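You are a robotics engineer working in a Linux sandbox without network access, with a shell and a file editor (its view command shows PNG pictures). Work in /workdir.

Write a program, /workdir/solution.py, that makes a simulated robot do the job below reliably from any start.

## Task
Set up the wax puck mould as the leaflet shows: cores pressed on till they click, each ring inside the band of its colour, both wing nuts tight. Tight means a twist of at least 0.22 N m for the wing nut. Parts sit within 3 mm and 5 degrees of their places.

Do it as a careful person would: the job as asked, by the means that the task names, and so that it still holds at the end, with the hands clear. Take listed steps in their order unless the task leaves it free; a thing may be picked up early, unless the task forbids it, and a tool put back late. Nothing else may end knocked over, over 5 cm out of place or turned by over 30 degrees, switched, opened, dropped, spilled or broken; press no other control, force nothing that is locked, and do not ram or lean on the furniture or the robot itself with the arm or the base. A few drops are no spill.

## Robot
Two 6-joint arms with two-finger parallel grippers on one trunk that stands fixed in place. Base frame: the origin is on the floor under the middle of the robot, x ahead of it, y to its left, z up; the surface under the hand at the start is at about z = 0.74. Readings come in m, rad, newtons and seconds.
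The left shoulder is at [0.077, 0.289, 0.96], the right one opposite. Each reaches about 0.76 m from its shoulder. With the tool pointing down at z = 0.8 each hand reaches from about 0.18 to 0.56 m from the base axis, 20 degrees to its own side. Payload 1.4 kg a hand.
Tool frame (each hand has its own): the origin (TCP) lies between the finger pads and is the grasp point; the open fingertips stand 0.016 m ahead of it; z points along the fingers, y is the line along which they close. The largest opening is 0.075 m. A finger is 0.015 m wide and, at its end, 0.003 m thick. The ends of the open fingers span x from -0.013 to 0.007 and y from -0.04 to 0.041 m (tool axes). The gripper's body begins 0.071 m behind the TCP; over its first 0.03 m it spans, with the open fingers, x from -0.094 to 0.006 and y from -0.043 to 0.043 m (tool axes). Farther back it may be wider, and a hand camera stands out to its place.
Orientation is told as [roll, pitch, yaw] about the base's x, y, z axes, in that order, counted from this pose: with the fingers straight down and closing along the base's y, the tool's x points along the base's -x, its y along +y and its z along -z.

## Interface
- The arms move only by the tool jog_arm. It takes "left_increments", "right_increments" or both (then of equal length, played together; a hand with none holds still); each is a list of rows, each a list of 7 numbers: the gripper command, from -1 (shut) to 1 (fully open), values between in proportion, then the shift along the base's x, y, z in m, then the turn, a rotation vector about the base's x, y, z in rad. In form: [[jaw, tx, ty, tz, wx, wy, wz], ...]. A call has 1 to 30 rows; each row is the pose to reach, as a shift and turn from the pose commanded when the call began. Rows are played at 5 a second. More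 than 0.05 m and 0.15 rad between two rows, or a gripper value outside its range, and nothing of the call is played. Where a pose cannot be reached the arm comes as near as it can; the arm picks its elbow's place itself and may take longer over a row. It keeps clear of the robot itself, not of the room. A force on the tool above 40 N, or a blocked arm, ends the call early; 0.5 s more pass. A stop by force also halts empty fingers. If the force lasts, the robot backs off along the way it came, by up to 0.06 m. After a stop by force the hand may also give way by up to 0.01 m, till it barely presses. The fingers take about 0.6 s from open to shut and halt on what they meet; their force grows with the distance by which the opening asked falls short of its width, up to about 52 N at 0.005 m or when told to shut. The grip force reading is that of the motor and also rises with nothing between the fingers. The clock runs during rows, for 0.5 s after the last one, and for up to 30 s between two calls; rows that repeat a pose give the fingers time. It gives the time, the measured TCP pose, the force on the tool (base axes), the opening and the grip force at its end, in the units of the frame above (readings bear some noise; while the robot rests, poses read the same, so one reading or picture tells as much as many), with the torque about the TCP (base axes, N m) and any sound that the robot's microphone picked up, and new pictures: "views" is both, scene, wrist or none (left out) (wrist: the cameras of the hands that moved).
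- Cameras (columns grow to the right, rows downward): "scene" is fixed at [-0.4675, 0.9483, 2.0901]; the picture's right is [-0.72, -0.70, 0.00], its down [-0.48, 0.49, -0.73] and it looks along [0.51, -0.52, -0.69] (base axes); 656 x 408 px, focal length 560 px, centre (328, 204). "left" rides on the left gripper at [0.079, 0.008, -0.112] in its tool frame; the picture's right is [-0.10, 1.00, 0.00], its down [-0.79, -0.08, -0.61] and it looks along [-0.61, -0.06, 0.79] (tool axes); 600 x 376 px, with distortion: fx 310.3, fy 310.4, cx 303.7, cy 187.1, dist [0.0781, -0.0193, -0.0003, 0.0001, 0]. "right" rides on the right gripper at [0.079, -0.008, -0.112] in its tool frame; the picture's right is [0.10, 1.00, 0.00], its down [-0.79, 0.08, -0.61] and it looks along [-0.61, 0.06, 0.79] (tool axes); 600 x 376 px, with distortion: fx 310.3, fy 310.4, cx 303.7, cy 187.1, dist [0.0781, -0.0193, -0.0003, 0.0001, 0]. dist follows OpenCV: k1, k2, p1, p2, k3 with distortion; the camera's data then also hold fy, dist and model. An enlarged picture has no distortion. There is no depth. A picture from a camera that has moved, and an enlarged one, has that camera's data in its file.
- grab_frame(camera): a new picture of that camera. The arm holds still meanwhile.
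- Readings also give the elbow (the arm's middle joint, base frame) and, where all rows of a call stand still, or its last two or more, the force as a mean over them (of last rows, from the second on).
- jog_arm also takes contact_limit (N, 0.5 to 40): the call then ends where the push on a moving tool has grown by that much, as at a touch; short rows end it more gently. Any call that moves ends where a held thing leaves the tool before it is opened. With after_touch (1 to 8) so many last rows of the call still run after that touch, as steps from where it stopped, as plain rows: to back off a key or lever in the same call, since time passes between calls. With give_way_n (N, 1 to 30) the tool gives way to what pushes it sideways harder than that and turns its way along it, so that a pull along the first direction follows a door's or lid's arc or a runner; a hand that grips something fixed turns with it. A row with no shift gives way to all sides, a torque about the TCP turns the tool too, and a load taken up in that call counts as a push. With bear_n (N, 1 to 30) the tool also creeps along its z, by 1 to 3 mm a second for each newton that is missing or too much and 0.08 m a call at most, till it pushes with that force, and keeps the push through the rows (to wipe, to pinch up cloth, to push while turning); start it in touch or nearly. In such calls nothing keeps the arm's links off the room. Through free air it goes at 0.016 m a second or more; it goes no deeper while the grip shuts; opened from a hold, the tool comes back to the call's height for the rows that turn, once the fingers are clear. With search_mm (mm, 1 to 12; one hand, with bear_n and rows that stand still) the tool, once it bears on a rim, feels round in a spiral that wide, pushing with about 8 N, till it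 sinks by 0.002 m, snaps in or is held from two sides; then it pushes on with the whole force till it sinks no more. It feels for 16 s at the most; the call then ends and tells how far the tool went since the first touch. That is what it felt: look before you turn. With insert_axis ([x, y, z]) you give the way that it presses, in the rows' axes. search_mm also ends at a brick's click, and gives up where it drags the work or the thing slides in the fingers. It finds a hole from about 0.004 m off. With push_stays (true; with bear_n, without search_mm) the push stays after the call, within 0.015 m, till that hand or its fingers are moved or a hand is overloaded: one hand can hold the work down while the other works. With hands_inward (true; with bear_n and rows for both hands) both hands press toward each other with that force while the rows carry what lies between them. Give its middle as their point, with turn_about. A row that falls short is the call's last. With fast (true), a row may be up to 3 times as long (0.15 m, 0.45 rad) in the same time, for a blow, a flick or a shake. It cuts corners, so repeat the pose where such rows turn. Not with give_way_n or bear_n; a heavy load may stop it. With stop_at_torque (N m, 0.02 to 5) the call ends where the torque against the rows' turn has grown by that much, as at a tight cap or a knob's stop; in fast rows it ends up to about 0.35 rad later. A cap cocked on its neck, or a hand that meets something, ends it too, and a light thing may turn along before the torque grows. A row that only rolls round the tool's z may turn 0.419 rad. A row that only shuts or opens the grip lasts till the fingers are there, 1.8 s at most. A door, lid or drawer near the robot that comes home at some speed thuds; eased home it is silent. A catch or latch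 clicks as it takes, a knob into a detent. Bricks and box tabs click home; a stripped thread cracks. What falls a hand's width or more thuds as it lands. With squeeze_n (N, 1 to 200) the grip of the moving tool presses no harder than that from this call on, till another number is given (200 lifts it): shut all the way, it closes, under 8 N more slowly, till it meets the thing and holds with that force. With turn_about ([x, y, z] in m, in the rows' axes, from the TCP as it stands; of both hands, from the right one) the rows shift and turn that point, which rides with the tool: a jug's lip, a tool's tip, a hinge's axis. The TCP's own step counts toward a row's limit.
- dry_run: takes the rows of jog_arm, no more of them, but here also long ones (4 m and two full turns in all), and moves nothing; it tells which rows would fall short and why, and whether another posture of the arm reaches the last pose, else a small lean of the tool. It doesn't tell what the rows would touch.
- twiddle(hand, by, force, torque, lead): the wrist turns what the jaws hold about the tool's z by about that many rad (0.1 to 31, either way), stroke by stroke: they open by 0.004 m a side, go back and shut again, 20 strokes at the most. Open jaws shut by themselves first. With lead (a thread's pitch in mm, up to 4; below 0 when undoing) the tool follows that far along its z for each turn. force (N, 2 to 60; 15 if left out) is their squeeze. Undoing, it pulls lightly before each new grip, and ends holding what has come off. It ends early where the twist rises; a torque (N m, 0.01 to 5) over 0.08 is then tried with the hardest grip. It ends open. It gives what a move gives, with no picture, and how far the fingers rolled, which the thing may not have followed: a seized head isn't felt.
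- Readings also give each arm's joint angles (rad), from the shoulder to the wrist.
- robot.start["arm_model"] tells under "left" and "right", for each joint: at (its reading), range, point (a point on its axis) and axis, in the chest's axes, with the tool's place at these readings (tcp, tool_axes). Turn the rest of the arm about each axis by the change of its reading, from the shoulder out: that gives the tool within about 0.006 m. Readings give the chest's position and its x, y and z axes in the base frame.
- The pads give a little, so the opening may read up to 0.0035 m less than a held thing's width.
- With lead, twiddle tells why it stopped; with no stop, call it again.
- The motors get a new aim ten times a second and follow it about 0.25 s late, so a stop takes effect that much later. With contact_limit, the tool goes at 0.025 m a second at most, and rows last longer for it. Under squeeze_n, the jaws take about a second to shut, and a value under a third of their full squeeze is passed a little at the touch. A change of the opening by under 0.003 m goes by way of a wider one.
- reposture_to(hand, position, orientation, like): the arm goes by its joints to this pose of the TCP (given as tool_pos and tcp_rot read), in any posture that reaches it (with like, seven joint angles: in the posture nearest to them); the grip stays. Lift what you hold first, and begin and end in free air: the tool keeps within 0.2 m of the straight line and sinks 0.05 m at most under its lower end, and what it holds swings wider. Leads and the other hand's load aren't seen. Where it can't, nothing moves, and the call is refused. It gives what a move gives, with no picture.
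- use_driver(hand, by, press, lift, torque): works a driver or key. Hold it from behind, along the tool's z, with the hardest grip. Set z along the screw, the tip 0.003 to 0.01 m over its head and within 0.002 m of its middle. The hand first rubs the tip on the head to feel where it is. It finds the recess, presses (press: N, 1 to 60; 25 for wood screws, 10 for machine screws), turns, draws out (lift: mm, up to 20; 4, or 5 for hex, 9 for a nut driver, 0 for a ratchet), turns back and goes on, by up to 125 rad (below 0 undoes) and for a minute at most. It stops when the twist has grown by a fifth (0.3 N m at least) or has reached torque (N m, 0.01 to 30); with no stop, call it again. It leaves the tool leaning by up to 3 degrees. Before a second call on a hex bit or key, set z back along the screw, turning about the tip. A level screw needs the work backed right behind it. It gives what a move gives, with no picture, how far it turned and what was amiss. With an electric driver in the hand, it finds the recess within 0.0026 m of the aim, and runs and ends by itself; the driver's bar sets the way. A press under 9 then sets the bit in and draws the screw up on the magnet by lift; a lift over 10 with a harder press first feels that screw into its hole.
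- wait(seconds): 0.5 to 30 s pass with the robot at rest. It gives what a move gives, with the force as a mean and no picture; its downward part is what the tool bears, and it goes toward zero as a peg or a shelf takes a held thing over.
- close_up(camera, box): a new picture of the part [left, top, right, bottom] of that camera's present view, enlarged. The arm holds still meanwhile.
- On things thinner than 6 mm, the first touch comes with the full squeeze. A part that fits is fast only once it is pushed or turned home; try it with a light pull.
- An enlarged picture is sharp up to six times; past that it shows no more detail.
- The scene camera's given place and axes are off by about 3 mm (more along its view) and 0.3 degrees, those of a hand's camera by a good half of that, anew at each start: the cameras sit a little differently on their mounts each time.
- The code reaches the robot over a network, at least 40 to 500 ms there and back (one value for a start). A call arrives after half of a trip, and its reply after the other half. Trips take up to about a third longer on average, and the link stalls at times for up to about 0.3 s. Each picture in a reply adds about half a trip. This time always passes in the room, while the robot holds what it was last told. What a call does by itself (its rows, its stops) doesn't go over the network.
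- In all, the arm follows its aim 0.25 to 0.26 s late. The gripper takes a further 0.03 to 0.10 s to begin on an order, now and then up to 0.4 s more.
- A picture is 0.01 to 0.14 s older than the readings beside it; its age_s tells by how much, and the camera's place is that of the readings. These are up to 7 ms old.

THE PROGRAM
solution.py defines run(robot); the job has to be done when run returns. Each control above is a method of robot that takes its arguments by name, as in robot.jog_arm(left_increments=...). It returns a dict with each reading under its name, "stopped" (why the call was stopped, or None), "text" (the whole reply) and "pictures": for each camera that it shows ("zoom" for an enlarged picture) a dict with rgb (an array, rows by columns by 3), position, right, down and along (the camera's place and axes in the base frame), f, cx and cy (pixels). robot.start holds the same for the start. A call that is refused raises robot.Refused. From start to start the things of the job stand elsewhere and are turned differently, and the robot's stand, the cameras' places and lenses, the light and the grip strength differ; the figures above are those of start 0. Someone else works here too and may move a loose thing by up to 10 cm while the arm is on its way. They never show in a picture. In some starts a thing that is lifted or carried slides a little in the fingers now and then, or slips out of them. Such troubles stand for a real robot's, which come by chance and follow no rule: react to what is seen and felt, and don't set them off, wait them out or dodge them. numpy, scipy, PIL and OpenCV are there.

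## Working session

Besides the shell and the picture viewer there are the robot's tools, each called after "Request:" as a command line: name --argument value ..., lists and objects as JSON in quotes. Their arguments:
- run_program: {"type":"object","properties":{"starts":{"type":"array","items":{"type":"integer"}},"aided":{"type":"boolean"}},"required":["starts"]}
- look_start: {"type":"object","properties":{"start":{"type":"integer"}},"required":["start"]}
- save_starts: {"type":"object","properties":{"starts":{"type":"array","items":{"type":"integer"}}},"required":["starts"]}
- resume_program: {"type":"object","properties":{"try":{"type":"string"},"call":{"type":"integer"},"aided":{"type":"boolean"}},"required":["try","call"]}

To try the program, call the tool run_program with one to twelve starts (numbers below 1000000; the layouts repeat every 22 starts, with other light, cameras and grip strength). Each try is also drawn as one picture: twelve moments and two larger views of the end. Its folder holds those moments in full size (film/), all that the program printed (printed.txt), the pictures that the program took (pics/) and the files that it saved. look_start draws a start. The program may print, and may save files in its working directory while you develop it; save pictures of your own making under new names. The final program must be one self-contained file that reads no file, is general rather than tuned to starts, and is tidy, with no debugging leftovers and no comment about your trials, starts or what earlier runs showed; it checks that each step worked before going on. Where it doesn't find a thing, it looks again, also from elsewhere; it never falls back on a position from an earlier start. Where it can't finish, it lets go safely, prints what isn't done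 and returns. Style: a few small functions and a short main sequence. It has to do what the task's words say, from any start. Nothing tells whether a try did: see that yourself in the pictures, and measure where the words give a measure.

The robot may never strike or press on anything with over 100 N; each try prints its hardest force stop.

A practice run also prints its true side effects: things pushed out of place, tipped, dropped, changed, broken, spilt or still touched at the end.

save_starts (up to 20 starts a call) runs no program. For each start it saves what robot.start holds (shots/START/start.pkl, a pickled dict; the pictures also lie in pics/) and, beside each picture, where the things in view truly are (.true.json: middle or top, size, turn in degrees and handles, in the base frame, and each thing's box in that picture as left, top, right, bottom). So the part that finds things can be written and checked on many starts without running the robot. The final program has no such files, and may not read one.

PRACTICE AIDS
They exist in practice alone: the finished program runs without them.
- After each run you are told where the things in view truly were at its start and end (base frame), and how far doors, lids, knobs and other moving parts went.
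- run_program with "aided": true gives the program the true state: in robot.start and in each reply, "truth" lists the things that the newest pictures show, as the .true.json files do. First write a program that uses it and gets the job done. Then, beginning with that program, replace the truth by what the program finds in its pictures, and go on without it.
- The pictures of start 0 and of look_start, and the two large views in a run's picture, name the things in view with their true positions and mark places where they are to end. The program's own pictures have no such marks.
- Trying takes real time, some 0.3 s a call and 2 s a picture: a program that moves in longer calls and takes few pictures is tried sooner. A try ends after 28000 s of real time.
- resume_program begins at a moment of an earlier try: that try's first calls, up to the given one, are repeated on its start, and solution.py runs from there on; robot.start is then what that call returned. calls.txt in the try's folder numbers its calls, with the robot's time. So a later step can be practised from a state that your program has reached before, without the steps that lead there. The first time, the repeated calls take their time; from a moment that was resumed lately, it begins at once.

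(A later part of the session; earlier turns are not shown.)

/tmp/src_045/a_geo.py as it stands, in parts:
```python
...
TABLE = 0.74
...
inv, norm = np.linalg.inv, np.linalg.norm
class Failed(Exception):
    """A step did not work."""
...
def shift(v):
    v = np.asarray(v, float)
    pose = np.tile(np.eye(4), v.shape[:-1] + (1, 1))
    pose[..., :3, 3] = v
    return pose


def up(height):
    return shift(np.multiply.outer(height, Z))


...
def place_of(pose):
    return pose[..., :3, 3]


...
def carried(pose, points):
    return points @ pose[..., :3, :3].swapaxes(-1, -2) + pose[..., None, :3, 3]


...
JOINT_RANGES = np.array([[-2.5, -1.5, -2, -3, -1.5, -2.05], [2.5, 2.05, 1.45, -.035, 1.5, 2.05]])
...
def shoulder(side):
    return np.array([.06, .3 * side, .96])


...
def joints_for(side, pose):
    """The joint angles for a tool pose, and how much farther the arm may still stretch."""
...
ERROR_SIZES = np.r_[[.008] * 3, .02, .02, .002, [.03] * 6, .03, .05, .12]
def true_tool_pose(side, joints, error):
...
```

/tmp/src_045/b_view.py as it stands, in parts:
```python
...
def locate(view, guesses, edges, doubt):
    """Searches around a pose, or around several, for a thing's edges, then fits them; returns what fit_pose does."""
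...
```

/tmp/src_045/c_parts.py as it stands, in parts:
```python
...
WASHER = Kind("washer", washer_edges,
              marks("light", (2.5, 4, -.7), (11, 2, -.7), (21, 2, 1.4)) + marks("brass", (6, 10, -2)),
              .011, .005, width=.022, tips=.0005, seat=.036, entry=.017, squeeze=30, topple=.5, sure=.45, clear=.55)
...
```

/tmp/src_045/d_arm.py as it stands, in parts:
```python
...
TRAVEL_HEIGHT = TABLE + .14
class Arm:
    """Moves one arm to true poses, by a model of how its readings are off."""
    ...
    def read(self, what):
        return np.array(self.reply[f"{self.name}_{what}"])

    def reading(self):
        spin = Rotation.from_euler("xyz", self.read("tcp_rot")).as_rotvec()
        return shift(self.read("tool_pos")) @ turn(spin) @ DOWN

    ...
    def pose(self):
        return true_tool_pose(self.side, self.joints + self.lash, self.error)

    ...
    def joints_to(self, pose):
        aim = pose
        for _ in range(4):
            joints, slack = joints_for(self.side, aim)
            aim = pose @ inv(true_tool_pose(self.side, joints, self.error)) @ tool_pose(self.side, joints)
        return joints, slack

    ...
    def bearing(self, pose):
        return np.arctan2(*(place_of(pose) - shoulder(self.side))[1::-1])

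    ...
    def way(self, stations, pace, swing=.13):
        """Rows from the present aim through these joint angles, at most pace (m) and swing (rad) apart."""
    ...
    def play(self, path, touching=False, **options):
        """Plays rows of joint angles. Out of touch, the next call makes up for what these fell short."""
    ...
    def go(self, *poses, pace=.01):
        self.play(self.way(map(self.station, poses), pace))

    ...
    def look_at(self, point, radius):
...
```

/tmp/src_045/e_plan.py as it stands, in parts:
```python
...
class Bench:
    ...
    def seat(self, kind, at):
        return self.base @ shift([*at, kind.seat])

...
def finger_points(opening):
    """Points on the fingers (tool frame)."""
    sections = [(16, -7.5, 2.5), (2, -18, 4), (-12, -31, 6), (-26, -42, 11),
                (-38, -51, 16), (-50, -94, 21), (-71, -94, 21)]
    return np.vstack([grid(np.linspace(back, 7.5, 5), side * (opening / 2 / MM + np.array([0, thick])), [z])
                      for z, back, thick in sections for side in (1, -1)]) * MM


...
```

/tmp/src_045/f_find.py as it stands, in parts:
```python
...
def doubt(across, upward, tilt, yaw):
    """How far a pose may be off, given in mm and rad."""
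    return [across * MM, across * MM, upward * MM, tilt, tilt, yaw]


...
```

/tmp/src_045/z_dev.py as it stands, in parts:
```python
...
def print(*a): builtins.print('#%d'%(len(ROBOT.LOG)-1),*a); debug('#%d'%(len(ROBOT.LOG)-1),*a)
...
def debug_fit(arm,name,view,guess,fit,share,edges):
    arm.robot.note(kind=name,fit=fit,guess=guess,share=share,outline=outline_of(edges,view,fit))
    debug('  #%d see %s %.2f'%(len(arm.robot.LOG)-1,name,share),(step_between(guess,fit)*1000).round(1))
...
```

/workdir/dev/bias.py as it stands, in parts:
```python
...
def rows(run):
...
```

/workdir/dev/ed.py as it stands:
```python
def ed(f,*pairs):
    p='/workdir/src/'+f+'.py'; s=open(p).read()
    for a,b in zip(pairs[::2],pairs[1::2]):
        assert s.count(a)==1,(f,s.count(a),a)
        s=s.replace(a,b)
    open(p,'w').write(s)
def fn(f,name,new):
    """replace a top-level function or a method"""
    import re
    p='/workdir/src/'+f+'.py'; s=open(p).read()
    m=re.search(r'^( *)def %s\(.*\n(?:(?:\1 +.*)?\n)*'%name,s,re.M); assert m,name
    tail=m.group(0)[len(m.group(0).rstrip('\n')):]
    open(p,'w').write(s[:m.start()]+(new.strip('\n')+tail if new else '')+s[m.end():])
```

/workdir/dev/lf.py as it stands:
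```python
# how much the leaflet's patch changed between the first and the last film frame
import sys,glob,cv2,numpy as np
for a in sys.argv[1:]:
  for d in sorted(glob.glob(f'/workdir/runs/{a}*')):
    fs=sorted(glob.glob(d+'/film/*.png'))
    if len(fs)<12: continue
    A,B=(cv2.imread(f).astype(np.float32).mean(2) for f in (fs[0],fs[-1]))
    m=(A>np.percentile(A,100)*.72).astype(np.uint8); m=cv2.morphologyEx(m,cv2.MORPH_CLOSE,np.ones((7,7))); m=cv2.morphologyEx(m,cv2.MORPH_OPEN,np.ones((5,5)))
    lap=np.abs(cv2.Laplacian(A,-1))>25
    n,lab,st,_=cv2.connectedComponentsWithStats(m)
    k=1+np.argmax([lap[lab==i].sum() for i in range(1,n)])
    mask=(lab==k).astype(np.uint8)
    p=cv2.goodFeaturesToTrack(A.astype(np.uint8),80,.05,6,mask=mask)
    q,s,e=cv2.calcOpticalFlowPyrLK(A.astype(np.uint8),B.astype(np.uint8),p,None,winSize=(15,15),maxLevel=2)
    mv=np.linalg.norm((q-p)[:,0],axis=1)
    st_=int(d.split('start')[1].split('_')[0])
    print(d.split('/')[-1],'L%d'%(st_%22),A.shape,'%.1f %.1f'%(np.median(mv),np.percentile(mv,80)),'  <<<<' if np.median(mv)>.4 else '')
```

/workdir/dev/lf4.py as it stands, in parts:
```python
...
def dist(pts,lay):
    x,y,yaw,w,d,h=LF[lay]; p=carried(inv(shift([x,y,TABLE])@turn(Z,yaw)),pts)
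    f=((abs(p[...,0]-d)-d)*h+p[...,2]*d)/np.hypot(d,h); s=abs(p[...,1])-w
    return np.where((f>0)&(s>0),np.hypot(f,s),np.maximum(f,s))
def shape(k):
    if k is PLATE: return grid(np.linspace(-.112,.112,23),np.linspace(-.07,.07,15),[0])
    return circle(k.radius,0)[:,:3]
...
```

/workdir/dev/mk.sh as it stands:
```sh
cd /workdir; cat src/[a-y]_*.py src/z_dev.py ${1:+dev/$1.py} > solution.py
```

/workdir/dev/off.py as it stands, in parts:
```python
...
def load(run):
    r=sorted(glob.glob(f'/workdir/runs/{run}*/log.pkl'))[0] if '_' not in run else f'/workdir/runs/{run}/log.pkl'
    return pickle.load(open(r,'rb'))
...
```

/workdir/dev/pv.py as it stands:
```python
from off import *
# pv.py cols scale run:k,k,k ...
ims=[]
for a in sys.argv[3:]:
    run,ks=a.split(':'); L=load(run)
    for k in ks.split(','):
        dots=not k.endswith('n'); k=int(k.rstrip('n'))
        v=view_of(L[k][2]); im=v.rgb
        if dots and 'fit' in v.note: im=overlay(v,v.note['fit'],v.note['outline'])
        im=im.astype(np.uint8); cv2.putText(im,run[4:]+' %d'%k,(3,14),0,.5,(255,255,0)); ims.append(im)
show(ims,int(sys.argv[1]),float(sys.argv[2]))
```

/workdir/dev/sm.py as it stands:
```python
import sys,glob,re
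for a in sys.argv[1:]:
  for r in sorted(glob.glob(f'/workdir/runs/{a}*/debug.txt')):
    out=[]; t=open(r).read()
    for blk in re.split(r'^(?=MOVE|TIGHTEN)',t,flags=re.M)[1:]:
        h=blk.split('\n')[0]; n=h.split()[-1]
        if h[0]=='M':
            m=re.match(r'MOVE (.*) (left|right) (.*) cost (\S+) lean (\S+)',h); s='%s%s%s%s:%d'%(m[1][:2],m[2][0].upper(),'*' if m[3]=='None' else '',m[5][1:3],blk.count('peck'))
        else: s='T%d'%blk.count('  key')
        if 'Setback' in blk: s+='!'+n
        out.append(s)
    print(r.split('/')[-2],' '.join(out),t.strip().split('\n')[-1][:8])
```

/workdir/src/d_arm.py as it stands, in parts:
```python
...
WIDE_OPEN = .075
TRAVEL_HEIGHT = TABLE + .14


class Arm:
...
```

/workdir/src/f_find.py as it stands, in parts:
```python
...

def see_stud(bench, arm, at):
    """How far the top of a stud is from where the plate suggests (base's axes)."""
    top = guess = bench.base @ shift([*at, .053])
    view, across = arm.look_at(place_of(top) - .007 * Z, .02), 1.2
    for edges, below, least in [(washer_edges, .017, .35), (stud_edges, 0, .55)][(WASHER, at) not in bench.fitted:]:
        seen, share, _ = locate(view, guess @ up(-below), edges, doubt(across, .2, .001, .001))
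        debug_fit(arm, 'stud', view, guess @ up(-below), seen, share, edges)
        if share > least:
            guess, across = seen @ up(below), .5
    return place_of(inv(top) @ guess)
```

```bash
cd /workdir/dev; python3 - <<'E'
from ed import *
fn('f_find','see_stud','''
def see_stud(bench, arm, at):
    """How far the top of a stud is from where the plate suggests (base's axes); checks that its washer is still on."""
    top = guess = bench.base @ shift([*at, .053])
    view, across = arm.look_at(place_of(top) - .007 * Z, .02), 1.2
    if (WASHER, at) in bench.fitted:
        washer, share, _ = locate(view, bench.seat(WASHER, at), washer_edges, doubt(across, .2, .001, .001))
        debug_fit(arm, 'stud', view, bench.seat(WASHER, at), washer, share, washer_edges)
        if share < .38:
            bench.fitted.remove((WASHER, at))
            raise Failed("a washer is no longer on its stud")
        guess, across = washer @ up(WASHER.entry), .5
    seen, share, _ = locate(view, guess, stud_edges, doubt(across, .2, .001, .001))
    debug_fit(arm, 'stud', view, guess, seen, share, stud_edges)
    return place_of(inv(top) @ (seen if share > .55 else guess))
''')
ed('d_arm','''TRAVEL_HEIGHT = TABLE + .14
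''','''TRAVEL_HEIGHT = TABLE + .14
SWING_REACH = .47                  # an arm draws in this far to swing round, clear of what stands behind the work
''')
fn('d_arm','travel','''
    def route(self, pose):
        """Poses that lead up, in, round, out and down to a pose."""
        ends = np.array([up(max(TRAVEL_HEIGHT - end[2, 3], 0)) @ end for end in (self.pose, pose)])
        outward = (place_of(ends) - shoulder(self.side)) * [1, 1, 0]
        reach, swing = norm(outward, axis=1)[:, None], abs(self.bearing(pose) - self.bearing(self.pose))
        inner = shift(-outward / reach * np.clip(reach - SWING_REACH, 0, swing / 3)) @ ends
        arc = true_tool_pose(self.side, np.linspace(*map(self.station, inner), 4), self.error)
        arc[:, 2, 3] = np.linspace(*ends[:, 2, 3], 4)
        return ends[0], *arc, ends[1], pose

    def travel(self, pose):
        """Goes to a pose over the top of things; at full stretch on the way, the arm draws in and sets out anew."""
        for _ in range(3):
            self.go(*self.route(pose), pace=.04)
            if "out of reach" not in self.reply["text"] or norm(place_of(self.pose - pose)) < .03:
                return
            self.play(self.way([self.joints + [0, -.15, .15, 0, 0, 0]], .02))
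        raise Failed(f"the {self.name} hand does not get where it should")
''')
E
cat > lf5.py <<'E'
# the logged long moves, redone by the present route: clearance from the leaflet, joint ranges, rows
import pickle,glob,sys
__name__='x'; exec(open('lf4.py').read())
for d in sorted(sum((glob.glob(f'../runs/{r}_*') for r in sys.argv[1:]),[]),key=lambda d:int(d.split('start')[1])%22):
    L=pickle.load(open(d+'/log.pkl','rb'))
    lay=int(d.split('start')[1])%22; err={'left':0*ERROR_SIZES,'right':0*ERROR_SIZES}; last=L[0][2]; hold={}; best={}; lee=(9,); dev=(0,); rows0=rows1=0; low=9
    for i,(n,kw,r) in enumerate(L):
        nt=r.get('note',{})
        if 'error' in nt: err[nt['arm']]=nt['error']
        if nt.get('kind') in K: hold[nt['arm']]=(K[nt['kind']],inv(nt['tool'])@nt['fit'])
        if n!='jog_arm': continue
        a='left' if 'left_increments' in kw else 'right'; side=1 if a=='left' else -1; rows=np.array(kw[a+'_increments'])
        if len(rows)==30: continue
        A=Arm.__new__(Arm); A.name,A.side,A.error,A.lash,A.aim=a,side,err[a],np.zeros(6),None
        A.reply=r; A.joints=joints_for(side,A.reading())[0]; end=A.pose
        A.reply=last; A.joints=joints_for(side,A.reading())[0]; last=r
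        if norm(place_of(end-A.pose)[:2])<.06: continue
        R=np.array(A.route(end)); J=A.way(map(A.station,R),.04); T=true_tool_pose(side,J,err[a]); rows0+=len(rows); rows1+=len(J)
        j=A.joints_to(R)[0]; m=np.minimum(j-JOINT_RANGES[0],JOINT_RANGES[1]-j); lee=min(lee,(round(m[1:5].min(),2),i,int(m[1:5].min(0).argmin())))
        items=[('fingers',finger_points((rows[0,0]+1)*.0375))]
        if rows[0,0]==-1 and a in hold: items.append((hold[a][0].name.split()[-1],carried(hold[a][1],shape(hold[a][0]))))
        for nm,pts in items:
            D=dist(carried(T,pts),lay).min(1); c=(round(D.min()*1000),i,round(min(D[0],D[-1])*1000))
            best[nm]=min(best.get(nm,c),c)
    print('L%d'%lay,d[8:],'range',*lee,'rows',rows0,rows1,*['%s %d#%d(%d)'%(k,*v) for k,v in best.items() if v[0]<45 or k=='plate'])
E
python3 lf5.py 038 039 044
```

```text
L0 038_start220 range 0.01 38 3 rows 1185 1418 plate 70#361(70)
L1 039_start221 range 0.04 51 3 rows 1196 1530 plate 66#431(66)
L1 044_start331 range -0.02 557 3 rows 1694 2177 plate 66#398(66)
L2 039_start222 range 0.05 25 3 rows 1155 1358 core 44#212(44) plate 109#415(109)
L3 039_start223 range 0.01 32 3 rows 1054 1229 plate 21#352(21)
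L4 039_start224 range 0.02 29 3 rows 1250 1514 plate 100#393(100)
L5 038_start225 range 0.04 38 3 rows 1513 1897 plate 52#432(52)
L5 039_start247 range 0.04 38 3 rows 1514 1875 plate 50#426(50)
L5 044_start335 range 0.05 2 3 rows 1423 1743 plate 54#409(54)
L6 038_start226 range 0.04 38 3 rows 1171 1391 plate 74#383(74)
L6 044_start336 range 0.01 466 3 rows 1336 1595 plate 72#395(72)
L7 039_start227 range 0.01 29 3 rows 969 1145 plate 79#383(79)
L8 039_start228 range 0.01 64 3 rows 1579 1881 ring 39#353(39) plate 52#426(52)
L9 039_start229 range 0.03 2 3 rows 1034 1229 core 35#150(35) plate 48#358(48)
L10 038_start230 range 0.07 51 3 rows 1118 1353 plate 101#354(101)
L11 039_start231 range 0.03 2 3 rows 1294 1660 plate 32#390(32)
L11 044_start341 range 0.05 64 3 rows 1309 1651 plate 35#423(35)
L12 039_start232 range 0.01 55 3 rows 1230 1514 plate 116#428(116)
L13 038_start233 range 0.09 38 3 rows 1304 1562 plate 99#422(99)
L14 038_start234 range 0.05 1 3 rows 1252 1471 plate 86#379(86)
L14 044_start344 range 0.02 344 3 rows 1396 1649 plate 88#462(88)
L15 038_start235 range 0.08 51 3 rows 1260 1487 plate 72#360(72)
L15 044_start345 range 0.08 595 3 rows 1656 2042 plate 71#428(71)
L16 039_start236 range 0.05 51 3 rows 1323 1598 plate 98#390(98)
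L16 044_start346 range 0.05 51 3 rows 1406 1711 plate 98#422(98)
L17 038_start237 range 0.09 38 3 rows 1498 1766 plate 99#427(99)
L17 044_start347 range 0.06 12 3 rows 1161 1429 plate 100#380(100)
L18 038_start238 range 0.09 2 3 rows 1257 1511 plate 94#373(94)
L18 044_start348 range 0.1 1 3 rows 1102 1315 plate 77#356(77)
L19 038_start239 range 0.09 38 3 rows 1082 1347 plate 159#415(159)
L19 044_start349 range 0.03 2 3 rows 1015 1240 plate 161#374(161)
L20 039_start240 range 0.09 38 3 rows 1069 1244 plate 52#347(52)
L21 038_start241 range 0.02 51 3 rows 1117 1311 ring 40#295(40) plate 54#343(54)
```

```bash
cd /workdir/dev; sed -e 's/^        items=\[/        N.append(len(J)); Zs.append(min((true_tool_pose(side,np.linspace(A.station(R[u]),A.station(R[u+1]),9),err[a])[:,2,3]-R[u][2,3]).min() for u in (0,4))*1000)\n        items=[/' -e 's/^for d in sorted/N=[];Zs=[]\nfor d in sorted/' -e '/^    print(/d' lf5.py > /tmp/q19.py; echo "print(np.percentile(N,[10,50,90,99,100]),np.mean(np.array(N)>30),np.percentile(Zs,[0,1,10,50]))" >> /tmp/q19.py; python3 /tmp/q19.py 044
```

```text
[10. 18. 27. 33. 35.] 0.023622047244094488 [-6.203 -0.02  -0.01  -0.   ]
```

```bash
cd /workdir; sh dev/final.sh | tail -7; sh dev/mk.sh
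```

```text
Plan []
unused in band_edges {'eye'}
unused in finger_edges {'eye'}
UNDEFINED in marks {'at'}
unused in likely_places {'score'}
UNDEFINED in go {'pace'}
1460 lines; longest 120 ; debug 0 LOG 0
```

Request:
run_program --starts '[355,377,363,380,364,365]'

```text
start 355: the program ran to its end; ended at 2039 s after 911 calls; force stops 0; side effects: none; picture: runs/048_start355/film.png
truly, at the start (base frame, m): mould base middle [0.455, -0.094, 0.773], turned -178.0 degrees; stamp disc middle [0.366, 0.294, 0.762], turned -87.0 degrees; mould ring middle [0.533, 0.29, 0.755], turned -118.0 degrees; stamp disc middle [0.369, 0.228, 0.762], turned -87.0 degrees; mould ring middle [0.567, 0.153, 0.755], turned -171.0 degrees; stamp disc middle [0.372, 0.162, 0.762], turned -87.0 degrees; mould ring middle [0.462, 0.383, 0.755], turned -71.0 degrees; stamp disc middle [0.375, 0.096, 0.762], turned -87.0 degrees; mould ring middle [0.709, 0.25, 0.755], turned -117.0 degrees; clamp plate middle [0.681, -0.409, 0.756], turned 176.0 degrees; thick washer middle [0.291, -0.227, 0.742], turned -141.0 degrees; thick washer middle [0.347, -0.367, 0.742], turned -141.0 degrees; mould core middle [0.576, -0.289, 0.76], turned 84.0 degrees; mould core middle [0.449, -0.473, 0.76], turned -128.0 degrees; mould core middle [0.491, -0.499, 0.76], turned -172.0 degrees; mould core middle [0.466, -0.293, 0.76], turned 144.0 degrees
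truly, at the end (base frame, m): mould base middle [0.455, -0.094, 0.773], turned -178.0 degrees; stamp disc middle [0.413, -0.055, 0.758], turned -142.0 degrees; mould ring middle [0.415, -0.136, 0.769], turned -174.0 degrees; stamp disc middle [0.495, -0.053, 0.758], turned -78.0 degrees; mould ring middle [0.497, -0.132, 0.769], turned 162.0 degrees; stamp disc middle [0.497, -0.132, 0.758], turned -126.0 degrees; mould ring middle [0.412, -0.055, 0.769], turned -134.0 degrees; stamp disc middle [0.415, -0.135, 0.758], turned -132.0 degrees; mould ring middle [0.496, -0.053, 0.769], turned -161.0 degrees; clamp plate middle [0.454, -0.094, 0.801], turned -179.0 degrees; thick washer middle [0.358, -0.097, 0.792], turned -98.0 degrees; thick washer middle [0.554, -0.09, 0.792], turned -1.0 degrees; mould core middle [0.495, -0.053, 0.783], turned 94.0 degrees; mould core middle [0.413, -0.055, 0.783], turned -70.0 degrees; mould core middle [0.497, -0.133, 0.783], turned -124.0 degrees; mould core middle [0.415, -0.135, 0.783], turned 168.0 degrees
#332 Setback: the orange ring does not go on
#472 Setback: the clamp plate is not where it was
#911 The mould is set up.

start 377: the program ran to its end; ended at 1656 s after 789 calls; force stops 0; side effects: none; picture: runs/048_start377/film.png
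truly, at the start (base frame, m): mould base middle [0.455, -0.094, 0.773], turned -178.0 degrees; stamp disc middle [0.366, 0.294, 0.762], turned -87.0 degrees; mould ring middle [0.533, 0.29, 0.755], turned -118.0 degrees; stamp disc middle [0.369, 0.228, 0.762], turned -87.0 degrees; mould ring middle [0.567, 0.153, 0.755], turned -171.0 degrees; stamp disc middle [0.372, 0.162, 0.762], turned -87.0 degrees; mould ring middle [0.462, 0.383, 0.755], turned -71.0 degrees; stamp disc middle [0.375, 0.096, 0.762], turned -87.0 degrees; mould ring middle [0.709, 0.25, 0.755], turned -117.0 degrees; clamp plate middle [0.681, -0.409, 0.756], turned 176.0 degrees; thick washer middle [0.291, -0.227, 0.742], turned -141.0 degrees; thick washer middle [0.347, -0.367, 0.742], turned -141.0 degrees; mould core middle [0.576, -0.289, 0.76], turned 84.0 degrees; mould core middle [0.449, -0.473, 0.76], turned -128.0 degrees; mould core middle [0.491, -0.499, 0.76], turned -172.0 degrees; mould core middle [0.466, -0.293, 0.76], turned 144.0 degrees
truly, at the end (base frame, m): mould base middle [0.455, -0.094, 0.773], turned -178.0 degrees; stamp disc middle [0.413, -0.055, 0.758], turned 120.0 degrees; mould ring middle [0.415, -0.135, 0.769], turned -174.0 degrees; stamp disc middle [0.495, -0.052, 0.758], turned -58.0 degrees; mould ring middle [0.497, -0.132, 0.769], turned 162.0 degrees; stamp disc middle [0.497, -0.133, 0.758], turned -138.0 degrees; mould ring middle [0.413, -0.055, 0.769], turned -138.0 degrees; stamp disc middle [0.415, -0.135, 0.758], turned 129.0 degrees; mould ring middle [0.495, -0.052, 0.769], turned -150.0 degrees; clamp plate middle [0.454, -0.094, 0.801], turned -179.0 degrees; thick washer middle [0.357, -0.096, 0.792], turned 45.0 degrees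; thick washer middle [0.553, -0.09, 0.792], turned -7.0 degrees; mould core middle [0.495, -0.053, 0.783], turned 111.0 degrees; mould core middle [0.413, -0.055, 0.783], turned -66.0 degrees; mould core middle [0.497, -0.133, 0.783], turned -127.0 degrees; mould core middle [0.415, -0.135, 0.783], turned 165.0 degrees
#110 Setback: the disc is not where it was
#111 Setback: stopped in row 6 (left hand): the held thing left the tool; the commanded pose is now the measured one
#170 Setback: stopped in row 7 (right hand): the held thing left the tool; the commanded pose is now the measured one
#789 The mould is set up.

start 363: the program ran to its end; ended at 1940 s after 883 calls; force stops 0; side effects: none; picture: runs/048_start363/film.png
truly, at the start (base frame, m): mould base middle [0.653, -0.055, 0.773], turned 97.0 degrees; stamp disc middle [0.52, 0.322, 0.762], turned -94.0 degrees; mould ring middle [0.384, 0.223, 0.755], turned -82.0 degrees; stamp disc middle [0.515, 0.257, 0.762], turned -94.0 degrees; mould ring middle [0.327, -0.026, 0.755], turned -67.0 degrees; stamp disc middle [0.51, 0.191, 0.762], turned -94.0 degrees; mould ring middle [0.708, 0.216, 0.755], turned -20.0 degrees; stamp disc middle [0.505, 0.125, 0.762], turned -94.0 degrees; mould ring middle [0.385, 0.403, 0.755], turned 80.0 degrees; clamp plate middle [0.672, -0.334, 0.756], turned -103.0 degrees; thick washer middle [0.409, -0.245, 0.742], turned 142.0 degrees; thick washer middle [0.521, -0.015, 0.742], turned -23.0 degrees; mould core middle [0.322, -0.311, 0.76], turned 97.0 degrees; mould core middle [0.504, 0.06, 0.76], turned 4.0 degrees; mould core middle [0.441, -0.044, 0.76], turned -148.0 degrees; mould core middle [0.4, -0.062, 0.76], turned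 121.0 degrees
truly, at the end (base frame, m): mould base middle [0.653, -0.055, 0.773], turned 97.0 degrees; stamp disc middle [0.608, -0.019, 0.758], turned -115.0 degrees; mould ring middle [0.698, -0.09, 0.769], turned -148.0 degrees; stamp disc middle [0.618, -0.101, 0.758], turned 179.0 degrees; mould ring middle [0.618, -0.101, 0.769], turned -94.0 degrees; stamp disc middle [0.687, -0.009, 0.758], turned -120.0 degrees; mould ring middle [0.687, -0.009, 0.769], turned -7.0 degrees; stamp disc middle [0.697, -0.091, 0.758], turned -143.0 degrees; mould ring middle [0.607, -0.019, 0.769], turned 33.0 degrees; clamp plate middle [0.652, -0.056, 0.801], turned -83.0 degrees; thick washer middle [0.665, -0.153, 0.792], turned 129.0 degrees; thick washer middle [0.641, 0.042, 0.792], turned -69.0 degrees; mould core middle [0.687, -0.009, 0.783], turned -176.0 degrees; mould core middle [0.608, -0.02, 0.783], turned -8.0 degrees; mould core middle [0.618, -0.101, 0.783], turned -162.0 degrees; mould core middle [0.698, -0.091, 0.783], turned 91.0 degrees
#883 The mould is set up.

start 380: the program ran to its end; ended at 1639 s after 814 calls; force stops 0; side effects: none; picture: runs/048_start380/film.png
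truly, at the start (base frame, m): mould base middle [0.559, -0.103, 0.773], turned 83.0 degrees; stamp disc middle [0.46, 0.289, 0.762], turned -90.0 degrees; mould ring middle [0.536, 0.447, 0.755], turned -159.0 degrees; stamp disc middle [0.46, 0.223, 0.762], turned -90.0 degrees; mould ring middle [0.271, -0.037, 0.755], turned 101.0 degrees; stamp disc middle [0.46, 0.157, 0.762], turned -90.0 degrees; mould ring middle [0.557, 0.129, 0.755], turned 145.0 degrees; stamp disc middle [0.46, 0.091, 0.762], turned -90.0 degrees; mould ring middle [0.618, 0.316, 0.755], turned -39.0 degrees; clamp plate middle [0.58, -0.442, 0.756], turned -1.0 degrees; thick washer middle [0.359, -0.151, 0.742], turned -8.0 degrees; thick washer middle [0.417, -0.481, 0.742], turned 115.0 degrees; mould core middle [0.438, -0.251, 0.76], turned 178.0 degrees; mould core middle [0.471, -0.26, 0.76], turned -178.0 degrees; mould core middle [0.32, -0.315, 0.76], turned 146.0 degrees; mould core middle [0.342, -0.359, 0.76], turned -117.0 degrees
truly, at the end (base frame, m): mould base middle [0.559, -0.103, 0.773], turned 83.0 degrees; stamp disc middle [0.514, -0.138, 0.758], turned -89.0 degrees; stamp disc middle [0.524, -0.057, 0.758], turned -112.0 degrees; mould ring middle [0.603, -0.068, 0.769], turned 65.0 degrees; stamp disc middle [0.604, -0.067, 0.758], turned -128.0 degrees; mould ring middle [0.514, -0.138, 0.769], turned 115.0 degrees; stamp disc middle [0.594, -0.149, 0.758], turned -111.0 degrees; mould ring middle [0.524, -0.058, 0.769], turned -81.0 degrees; clamp plate middle [0.558, -0.104, 0.801], turned 83.0 degrees; thick washer middle [0.571, -0.005, 0.792], turned -89.0 degrees; thick washer middle [0.547, -0.2, 0.792], turned 86.0 degrees; mould core middle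 [0.604, -0.067, 0.783], turned -155.0 degrees; mould core middle [0.594, -0.148, 0.783], turned -166.0 degrees; mould core middle [0.525, -0.057, 0.783], turned -141.0 degrees; mould core middle [0.515, -0.139, 0.783], turned -82.0 degrees; wing nut middle [0.571, -0.006, 0.805], turned 126.0 degrees
#65 Setback: stopped in row 21 (left hand): the held thing left the tool; the commanded pose is now the measured one
#814 The mould is set up.

start 364: the program ran to its end; ended at 1748 s after 860 calls; force stops 0; side effects: none; picture: runs/048_start364/film.png
truly, at the start (base frame, m): mould base middle [0.531, -0.118, 0.773], turned -88.0 degrees; stamp disc middle [0.448, 0.296, 0.762], turned -88.0 degrees; mould ring middle [0.465, 0.404, 0.755], turned 79.0 degrees; stamp disc middle [0.45, 0.23, 0.762], turned -88.0 degrees; mould ring middle [0.313, 0.229, 0.755], turned -179.0 degrees; stamp disc middle [0.453, 0.164, 0.762], turned -88.0 degrees; mould ring middle [0.565, 0.098, 0.755], turned -83.0 degrees; stamp disc middle [0.455, 0.099, 0.762], turned -88.0 degrees; mould ring middle [0.327, -0.086, 0.755], turned -103.0 degrees; clamp plate middle [0.641, -0.436, 0.756], turned -178.0 degrees; thick washer middle [0.647, -0.165, 0.742], turned 69.0 degrees; thick washer middle [0.4, -0.395, 0.742], turned -15.0 degrees; mould core middle [0.478, -0.422, 0.76], turned 87.0 degrees; mould core middle [0.463, -0.268, 0.76], turned 162.0 degrees; mould core middle [0.307, -0.276, 0.76], turned 125.0 degrees; mould core middle [0.407, -0.019, 0.76], turned -120.0 degrees
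truly, at the end (base frame, m): mould base middle [0.531, -0.118, 0.773], turned -88.0 degrees; stamp disc middle [0.57, -0.076, 0.758], turned -86.0 degrees; mould ring middle [0.489, -0.078, 0.769], turned 34.0 degrees; stamp disc middle [0.489, -0.078, 0.758], turned -122.0 degrees; mould ring middle [0.569, -0.076, 0.769], turned 161.0 degrees; stamp disc middle [0.492, -0.16, 0.758], turned -125.0 degrees; mould ring middle [0.492, -0.159, 0.769], turned -111.0 degrees; stamp disc middle [0.572, -0.158, 0.758], turned -98.0 degrees; mould ring middle [0.571, -0.158, 0.769], turned -114.0 degrees; clamp plate middle [0.53, -0.119, 0.801], turned -88.0 degrees; thick washer middle [0.529, -0.019, 0.792], turned -171.0 degrees; thick washer middle [0.535, -0.216, 0.792], turned 100.0 degrees; mould core middle [0.572, -0.158, 0.783], turned 124.0 degrees; mould core middle [0.49, -0.078, 0.783], turned -172.0 degrees; mould core middle [0.492, -0.16, 0.783], turned 140.0 degrees; mould core middle [0.57, -0.076, 0.783], turned -134.0 degrees
#421 Setback: the clamp plate is not where it was
#860 The mould is set up.

start 365: the program ran to its end; ended at 1799 s after 894 calls; force stops 0; side effects: none; picture: runs/048_start365/film.png
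truly, at the start (base frame, m): mould base middle [0.494, -0.034, 0.773], turned -87.0 degrees; stamp disc middle [0.435, 0.358, 0.762], turned -94.0 degrees; mould ring middle [0.524, 0.346, 0.755], turned -165.0 degrees; stamp disc middle [0.431, 0.292, 0.762], turned -94.0 degrees; mould ring middle [0.653, 0.366, 0.755], turned 90.0 degrees; stamp disc middle [0.427, 0.227, 0.762], turned -94.0 degrees; mould ring middle [0.624, 0.256, 0.755], turned -146.0 degrees; stamp disc middle [0.423, 0.161, 0.762], turned -94.0 degrees; mould ring middle [0.397, 0.48, 0.755], turned 145.0 degrees; clamp plate middle [0.566, -0.305, 0.756], turned 90.0 degrees; thick washer middle [0.296, -0.253, 0.742], turned -46.0 degrees; mould core middle [0.419, -0.452, 0.76], turned 175.0 degrees; mould core middle [0.518, -0.505, 0.76], turned 108.0 degrees; mould core middle [0.424, -0.373, 0.76], turned 20.0 degrees; wing nut middle [0.415, -0.236, 0.75], turned -141.0 degrees; wing nut middle [0.306, -0.206, 0.75], turned -154.0 degrees
truly, at the end (base frame, m): mould base middle [0.494, -0.034, 0.773], turned -87.0 degrees; stamp disc middle [0.452, 0.005, 0.758], turned -131.0 degrees; mould ring middle [0.536, -0.073, 0.769], turned 153.0 degrees; stamp disc middle [0.531, 0.009, 0.758], turned 179.0 degrees; mould ring middle [0.531, 0.008, 0.769], turned 49.0 degrees; stamp disc middle [0.455, -0.077, 0.758], turned -126.0 degrees; mould ring middle [0.455, -0.076, 0.769], turned 158.0 degrees; stamp disc middle [0.535, -0.073, 0.758], turned -114.0 degrees; mould ring middle [0.451, 0.005, 0.769], turned 99.0 degrees; clamp plate middle [0.493, -0.035, 0.801], turned 93.0 degrees; thick washer middle [0.49, 0.063, 0.792], turned 94.0 degrees; thick washer middle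 [0.499, -0.132, 0.792], turned 148.0 degrees; mould core middle [0.536, -0.074, 0.783], turned -139.0 degrees; mould core middle [0.452, 0.005, 0.783], turned -5.0 degrees; mould core middle [0.532, 0.008, 0.783], turned 171.0 degrees; mould core middle [0.456, -0.077, 0.783], turned 62.0 degrees
#352 Setback: the teal ring does not go on
#397 Setback: stopped in row 9 (left hand): the held thing left the tool; the commanded pose is now the measured one
#428 Setback: the teal ring is not where it was
#894 The mould is set up.
```

```bash
cd /workdir/dev; python3 lf.py 048; python3 sm.py 048 | cut -c1-300; for a in 355:332 365:352; do s=${a%:*}; c=${a#*:}; n=$(grep -n "^#$c Setback" ../runs/048_start$s/debug.txt | cut -d: -f1); head -$n ../runs/048_start$s/debug.txt | tac | sed '/^MOVE/q' | tac | cut -c1-120; done
```

```text
048_start355 L3 (400, 640) 0.0 0.0 
048_start363 L11 (400, 640) 0.0 0.1 
048_start364 L12 (400, 640) 0.2 0.3 
048_start365 L13 (400, 640) 0.0 0.0 
048_start377 L3 (400, 640) 0.0 0.1 
048_start380 L6 (400, 640) 0.0 0.1 
048_start355 diL.4:1 diR.4:1 diL.2:1 diR.2:1 coR.3:2 coR.2:2 coR.0:2 coR.0:2 orL.8:30!#260 orL.9:2 orL.5:1 teL.7:2 teL.3:3 clR.7:0!#466 clR.4:2 waR.3:1 waR.0:1 wiR.4:3 wiR.1:2 T13 T13 T0 cpu 205 
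048_start363 diR.9:1 diL.9:1 diR.8:1 diL.7:2 coR.9:3 coR.8:1 coR.7:2 coR.6:1 coR.6:1 orR.9:3 orL.7:3 teL.9:1 teR.6:1 clR.7:1 waL.7:1 waR.7:1 wiL.8:3 wiR.7:1 T17 T14 T2 cpu 135 
048_start364 waR*.5:0 diL.7:2 diR.7:1 diR.5:1 diL.5:1 coR.4:1 coR.4:1 coR.2:1 coR.1:1 orL.5:1 orR.4:2 teL.7:2 teR.6:1 clR.6:1!#384 clR.3:1 waR.4:1 waR.2:1 wiR.6:1 wiR.2:1 T13 T13 T0 cpu 693 
048_start365 waR*.6:0 diR.5:2 diL.4:2 diL.4:1 diL.2:1 coR.4:1 coR.3:2 coR.2:1 coR.0:1 orL.6:2 orL.2:4 teL.5:4 teL.4:1!#335 teL.5:0!#387 teL.4:0!#425 teL.4:3 clR.3:2 waR.0:1 waL.2:1 wiR.4:7 wiR.0:1 T13 T13 T0 cpu 179 
048_start377 diL.5:1 diR.4:1 diL.2:0!#97 diR.3:1 diR.2:0!#160 diR.0:1 coR.2:1 coR.3:1 coR.0:1 coR.0:1 orL.8:7 orL.5:2 teL.7:1 teL.3:1 clR.7:2 waR.3:1 waR.0:1 wiR.4:6 wiR.1:1 T13 T13 T0 cpu 193 
048_start380 diL.7:0!#54 diR.7:1 diL.5:1 diR.4:2 diR.2:1 coR.6:1 coR.3:1 coR.4:2 coR.2:3 coR.2:2 orL*.2:0 orL.5:1 orR.4:2 teL.7:3 teR.5:1 clR.4:1 waR.6:1 waR.2:1 wiL.7:1 wiR.2:1 T13 T13 T0 cpu 160 
MOVE orange ring left (0.041, 0.04) cost 3.2 lean 0.84 [0.699 0.263 0.745] #260
  #263 see orange ring 0.97 [ 0.1  2.7 -1.3 17.5 -3.5 -2.6]
  #268 see orange ring 0.87 [ 0.3 -2.3 -0.2 17.4  2.2 -0.2]
  grasp miss [ 0.224 -2.779 -0.897  7.812]
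  #270 see orange ring 0.81 [-0.8 -0.   1.2 -1.6  8.9  0.5]
  #273 see orange ring 0.88 [  0.3  -0.1  -2.9 -12.2   6.6  -2.1]
  #274 see mould 0.73 [ 0.6  1.6 -0.6  3.6  1.   2.7]
  peck 0 [-0.8  0.   0. ] [ 0.8 -0.2 -0.3]
  #277 see orange ring 0.73 [  2.3  -1.9  -0.9 -12.5  16.8   0.5]
  #278 see mould 0.83 [-0.4  0.2 -0.4 -0.3  2.3  0.3]
  peck 1 [-0.8  0.1  0. ] [ 1.1 -1.5 -0.9]
  peck 2 [-0.8  0.1  0. ] [0.6 0.7 0.3]
  peck 3 [-0.4  0.4  0. ] [ 0.3  0.  -0.2]
  #282 see orange ring 0.65 [-0.8  0.6  0.3  1.9  5.5 -1.2]
  #283 see mould 0.84 [-1.3 -1.2  0.1  1.5 -0.6 -3.8]
  peck 4 [-1.7 -0.   0. ] [-1.9 -1.8 -1.2]
  peck 5 [ 0.2 -0.5  0. ] [-0.2 -1.  -1.5]
  peck 6 [-1.1  1.   0. ] [-1.3  2.3 -0.8]
  #287 see orange ring 0.62 [-0.9  0.3  0.6  0.4  5.4 -1.5]
  #288 see mould 0.86 [-0.1  0.2  0.1 -0.3  0.1  1. ]
  peck 7 [-1.6 -0.9  0. ] [-1.4 -2.4 -1.4]
  peck 8 [0.8 0.4 0. ] [ 0.8  1.3 -0.8]
  peck 9 [-2.4  0.7  0. ] [-2.   1.4 -0.4]
  #292 see orange ring 0.63 [-0.6  1.8  0.   1.9  6.3 -0.2]
  #293 see mould 0.86 [ 0.6  0.9 -0.3  0.1  0.3  0.7]
  peck 10 [-0.1 -1.3  0. ] [-0.4 -2.4 -0.7]
  peck 11 [-0.1  1.4  0. ] [-0.3  2.9  0.2]
  peck 12 [-2.7 -0.6  0. ] [-1.7 -1.2 -1.1]
  #297 see orange ring 0.72 [-0.1 -0.   0.2  1.9  5.5  1.2]
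  #298 see mould 0.82 [ 0.8  0.5 -0.1  1.   1.   1.3]
  peck 13 [ 1.4 -0.5  0. ] [ 0.9 -0.7  0.1]
  peck 14 [-2.   1.6  0. ] [-0.5  0.7  0.1]
  peck 15 [-1.2 -1.7  0. ] [-2.4 -0.9 -0.9]
  #302 see orange ring 0.67 [-2.  -1.1  0.4  0.   2.9 -0.5]
  #303 see mould 0.83 [-0.3 -0.5 -0.1 -0.1  0.2 -0.1]
  peck 16 [1.2 1.1 0. ] [0.6 2.6 0.1]
  peck 17 [-3.4  0.3  0. ] [-3.4  0.6 -0.2]
  peck 18 [ 1.  -1.5  0. ] [ 1.  -0.9 -0.9]
  #307 see orange ring 0.73 [ 0.2 -0.2 -0.   1.   1.1  0.7]
  #308 see mould 0.83 [-0.1  0.2  0.3 -1.3  0.4 -0.2]
  peck 19 [-0.8  2.1  0. ] [-0.4  0.7 -0.7]
  peck 20 [-2.7 -1.5  0. ] [-3.2 -0.9 -0.6]
  peck 21 [2.1 0.1 0. ] [ 1.1 -1.1 -0.8]
  #313 see orange ring 0.63 [-0.6  0.6 -0.  -0.1  4.1 -1.6]
  #314 see mould 0.85 [-0.9 -0.8 -0.1  0.4 -0.9 -1.6]
  peck 22 [-3.2  1.5  0. ] [-3.1  1.1 -0.6]
  peck 23 [-0.3 -2.2  0. ] [-0.4 -1.1 -1. ]
  peck 24 [0.9 2.  0. ] [ 1.2  1.9 -0.6]
  #320 see orange ring 0.64 [-0.7  0.6 -0.1 -0.6  4.  -1. ]
  #321 see mould 0.85 [ 0.5  0.7 -0.4  0.7 -0.2  0.4]
  peck 25 [-3.9 -0.5  0. ] [-3.5 -0.1 -0.3]
  peck 26 [ 2.1 -1.2  0. ] [ 1.7 -2.2 -0.6]
  peck 27 [-1.9  2.5  0. ] [-0.7  1.5 -0. ]
  #327 see orange ring 0.68 [-0.7  0.8  0.1  0.7  3.6 -1.6]
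  #328 see mould 0.87 [-0.9 -0.7  0.1  0.5  0.3 -1.7]
  peck 28 [-2.1 -2.3  0. ] [-2.  -1.3 -0.5]
  peck 29 [2.4 1.  0. ] [ 2.3  0.9 -0.4]
#332 Setback: the orange ring does not go on
MOVE teal ring left (-0.041, 0.04) cost 0.8 lean 0.49 [0.629 0.257 0.742] #335
  #337 see teal ring 0.96 [ -1.6  -1.6  -0.   20.9  -5.9 -11.3]
  #343 see teal ring 0.98 [-0.6  1.1  0.6 20.7 -5.1 -8.7]
  grasp miss [ 1.045  0.557  1.263 12.388]
  #345 see teal ring 0.97 [-0.5  0.3  0.7  5.  -1.9 -1.2]
  #349 see teal ring 0.31 [ -0.5  -0.7  -1.5 -23.7   2.   -0.5]
  #350 see mould 0.62 [ 0.3 -1.7 -0.4 -4.7  1.   1.6]
  peck 0 [-0.8  0.   0. ] [10.2 -0.  11.4]
#352 Setback: the teal ring does not go on
```

```bash
cd /workdir/dev; python3 pv.py 3 0.75 048_start355:270,273,277,282,274 048_start365:345,349,350 048_start377:110; sed -n '/#384$/,/^MOVE washer/p' ../runs/048_start364/debug.txt | cut -c1-200;  sed -n '/#97$/,/#160$/p' ../runs/048_start377/debug.txt | cut -c1-200
```

```text
MOVE clamp plate right (0, 0) cost 1.5 lean 0.63 [ 0.652 -0.43   0.742] #384
  #386 see mould 0.73 [ 0.1 -0.7 -0.9 -0.   3.8  6.6]
  #388 see clamp plate 0.64 [ -1.   -3.    0.9 -22.3   1.   -2.5]
  #396 see clamp plate 0.73 [  0.2  -0.1   0.4 -22.5  -1.4  -1.6]
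  grasp miss [-1.57   1.291  2.788  9.389]
  #401 see clamp plate 0.74 [  0.1   0.3   0.3 -21.5  -1.5   0.2]
  grasp miss [-2.396  0.6    0.571  8.929]
  #404 see clamp plate 0.73 [  0.1   0.3  -0.2 -21.9  -0.4  -0.6]
  grasp miss [-1.566 -0.337 -0.926  9.754]
  #408 see clamp plate 0.75 [  0.1   0.7  -0.5 -21.1  -0.1   1.1]
  grasp miss [ 0.008  0.694 -0.556 10.735]
  #410 see clamp plate 0.71 [-1.   0.  -0.3  0.3 -0.   0.2]
  #413 see clamp plate 0.70 [ 0.1  0.2 -0.1 10.5 10.   2.7]
  peck 0 [-0.8  0.1  0. ] [-3.5 -0.  -5.3]
  pressed [-3.056  0.81  14.625  1.392 -4.019  1.839]
  #421 see clamp plate 0.18 [-0.8 -0.   3.5 24.6 14.4 -2.2]
#421 Setback: the clamp plate is not where it was
clamp plate [(0.47, [0.535, -0.116, 0.795], 0.12)]
washer [(0.61, [0.333, 0.029, 0.736]), (0.46, [0.412, -0.392, 0.738])]
wing nut [(0.6, [0.656, -0.287, 0.737]), (0.56, [0.46, -0.541, 0.74])]
MOVE clamp plate right (0, 0) cost 0.8 lean 0.35 [ 0.535 -0.116  0.795] #448
  #450 see clamp plate 0.88 [ 2.4  4.7  1.5 17.  -6.1  2.3]
  #451 see clamp plate 0.87 [ 0.  -0.3  0.  -0.2  0.5 -0.3]
  seated [-0.149  1.995 11.175] 0.133
  #456 see clamp plate 0.71 [-0.1 -0.3 -0.1  0.2  0.5 -0.4]
  grasp miss [ 0.365  1.507  1.473 11.969]
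  #458 see clamp plate 0.69 [ 0.   0.   0.2  2.8 -2.3  3.9]
  #461 see clamp plate 0.71 [ 0.3 -0.6 -0.1 -1.2  2.4 -2.8]
  peck 0 [-0.8  0.   0. ] [ 0.1 -0.  -9.2]
  pressed [ 0.304  0.147 -0.356  0.135 -5.78   0.276]
  #468 see clamp plate 0.81 [ 0.1  0.   0.2 -2.4  1.4  3.1]
  seated [ 0.    -0.148  0.238] 0.003
MOVE washer right (0.098, 0) cost 1.2 lean 0.49 [0.333 0.029 0.736] #468
MOVE disc left (-0.041, 0.04) cost 0.7 lean 0.28 [0.353 0.302 0.759] #97
  #100 see disc 0.98 [ 1.4  1.7  1.9 18.8 -2.3 -5.9]
  #104 see disc 0.99 [-0.1 -0.4 -0.4 18.8 -2.7 -4.2]
  grasp miss [-0.292 -0.162 -0.742  5.34 ]
  #106 see disc 0.99 [ 1.1 -0.1  0.9  2.3 -1.2 -0.4]
  #110 see disc 0.21 [  1.4   2.7   2.7 -17.9 -33.9   0.1]
#110 Setback: the disc is not where it was
  #111 stopped: stopped in row 6 (left hand): the held thing left the tool; the commanded pose is now the measured one
#111 Setback: stopped in row 6 (left hand): the held thing left the tool; the commanded pose is now the measured one
disc [(0.77, [0.37, 0.1, 0.748]), (0.4, [0.383, 0.005, 0.742], 0.34)]
core [(0.92, [0.573, -0.286, 0.744]), (0.87, [0.449, -0.471, 0.743]), (0.81, [0.491, -0.497, 0.743]), (0.79, [0.462, -0.293, 0.744])]
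orange ring [(0.87, [0.521, 0.301, 0.744]), (0.45, [0.698, 0.263, 0.745])]
teal ring [(0.86, [0.448, 0.393, 0.745]), (0.82, [0.557, 0.165, 0.741])]
clamp plate [(0.57, [0.681, -0.404, 0.743])]
washer [(0.58, [0.346, -0.366, 0.735]), (0.47, [0.287, -0.225, 0.735])]
wing nut [(0.62, [0.573, -0.217, 0.739]), (0.59, [0.471, -0.545, 0.74])]
MOVE disc right (-0.041, 0.04) cost 1.2 lean 0.35 [0.383 0.005 0.742] #139
  #141 see disc 0.93 [ -1.3  -0.5   6.3  23.3   7.7 -21.5]
  #146 see disc 0.96 [-0.7  0.2  0.1 -0.3 -0.  -0. ]
  grasp miss [1.032 0.211 1.093 6.762]
  #148 see disc 1.00 [-0.2  0.1  0.8  1.8 -0.8  0.2]
  #151 see disc 0.99 [-0.2 -0.3 -0.1 -1.1  1.3 -0. ]
  #152 see mould 0.78 [-0.7  2.8  0.3  1.9 -0.8 -0.6]
  peck 0 [-0.8 -0.   0. ] [-0.7  0.5 -7.9]
  pressed [-0.372  0.268  0.016  6.259  3.168  0.201]
  #159 see mould 0.75 [-0.5  0.   0.3  0.5  0.6  1. ]
  #160 see disc 0.91 [-1.1 -0.   0.9  0.3  1.9 -0.6]
  seated [-0.619  0.025  0.54 ] 0.001
MOVE disc right (-0.041, -0.04) cost 53.0 lean 0.28 [0.37  0.1   0.748] #160
```

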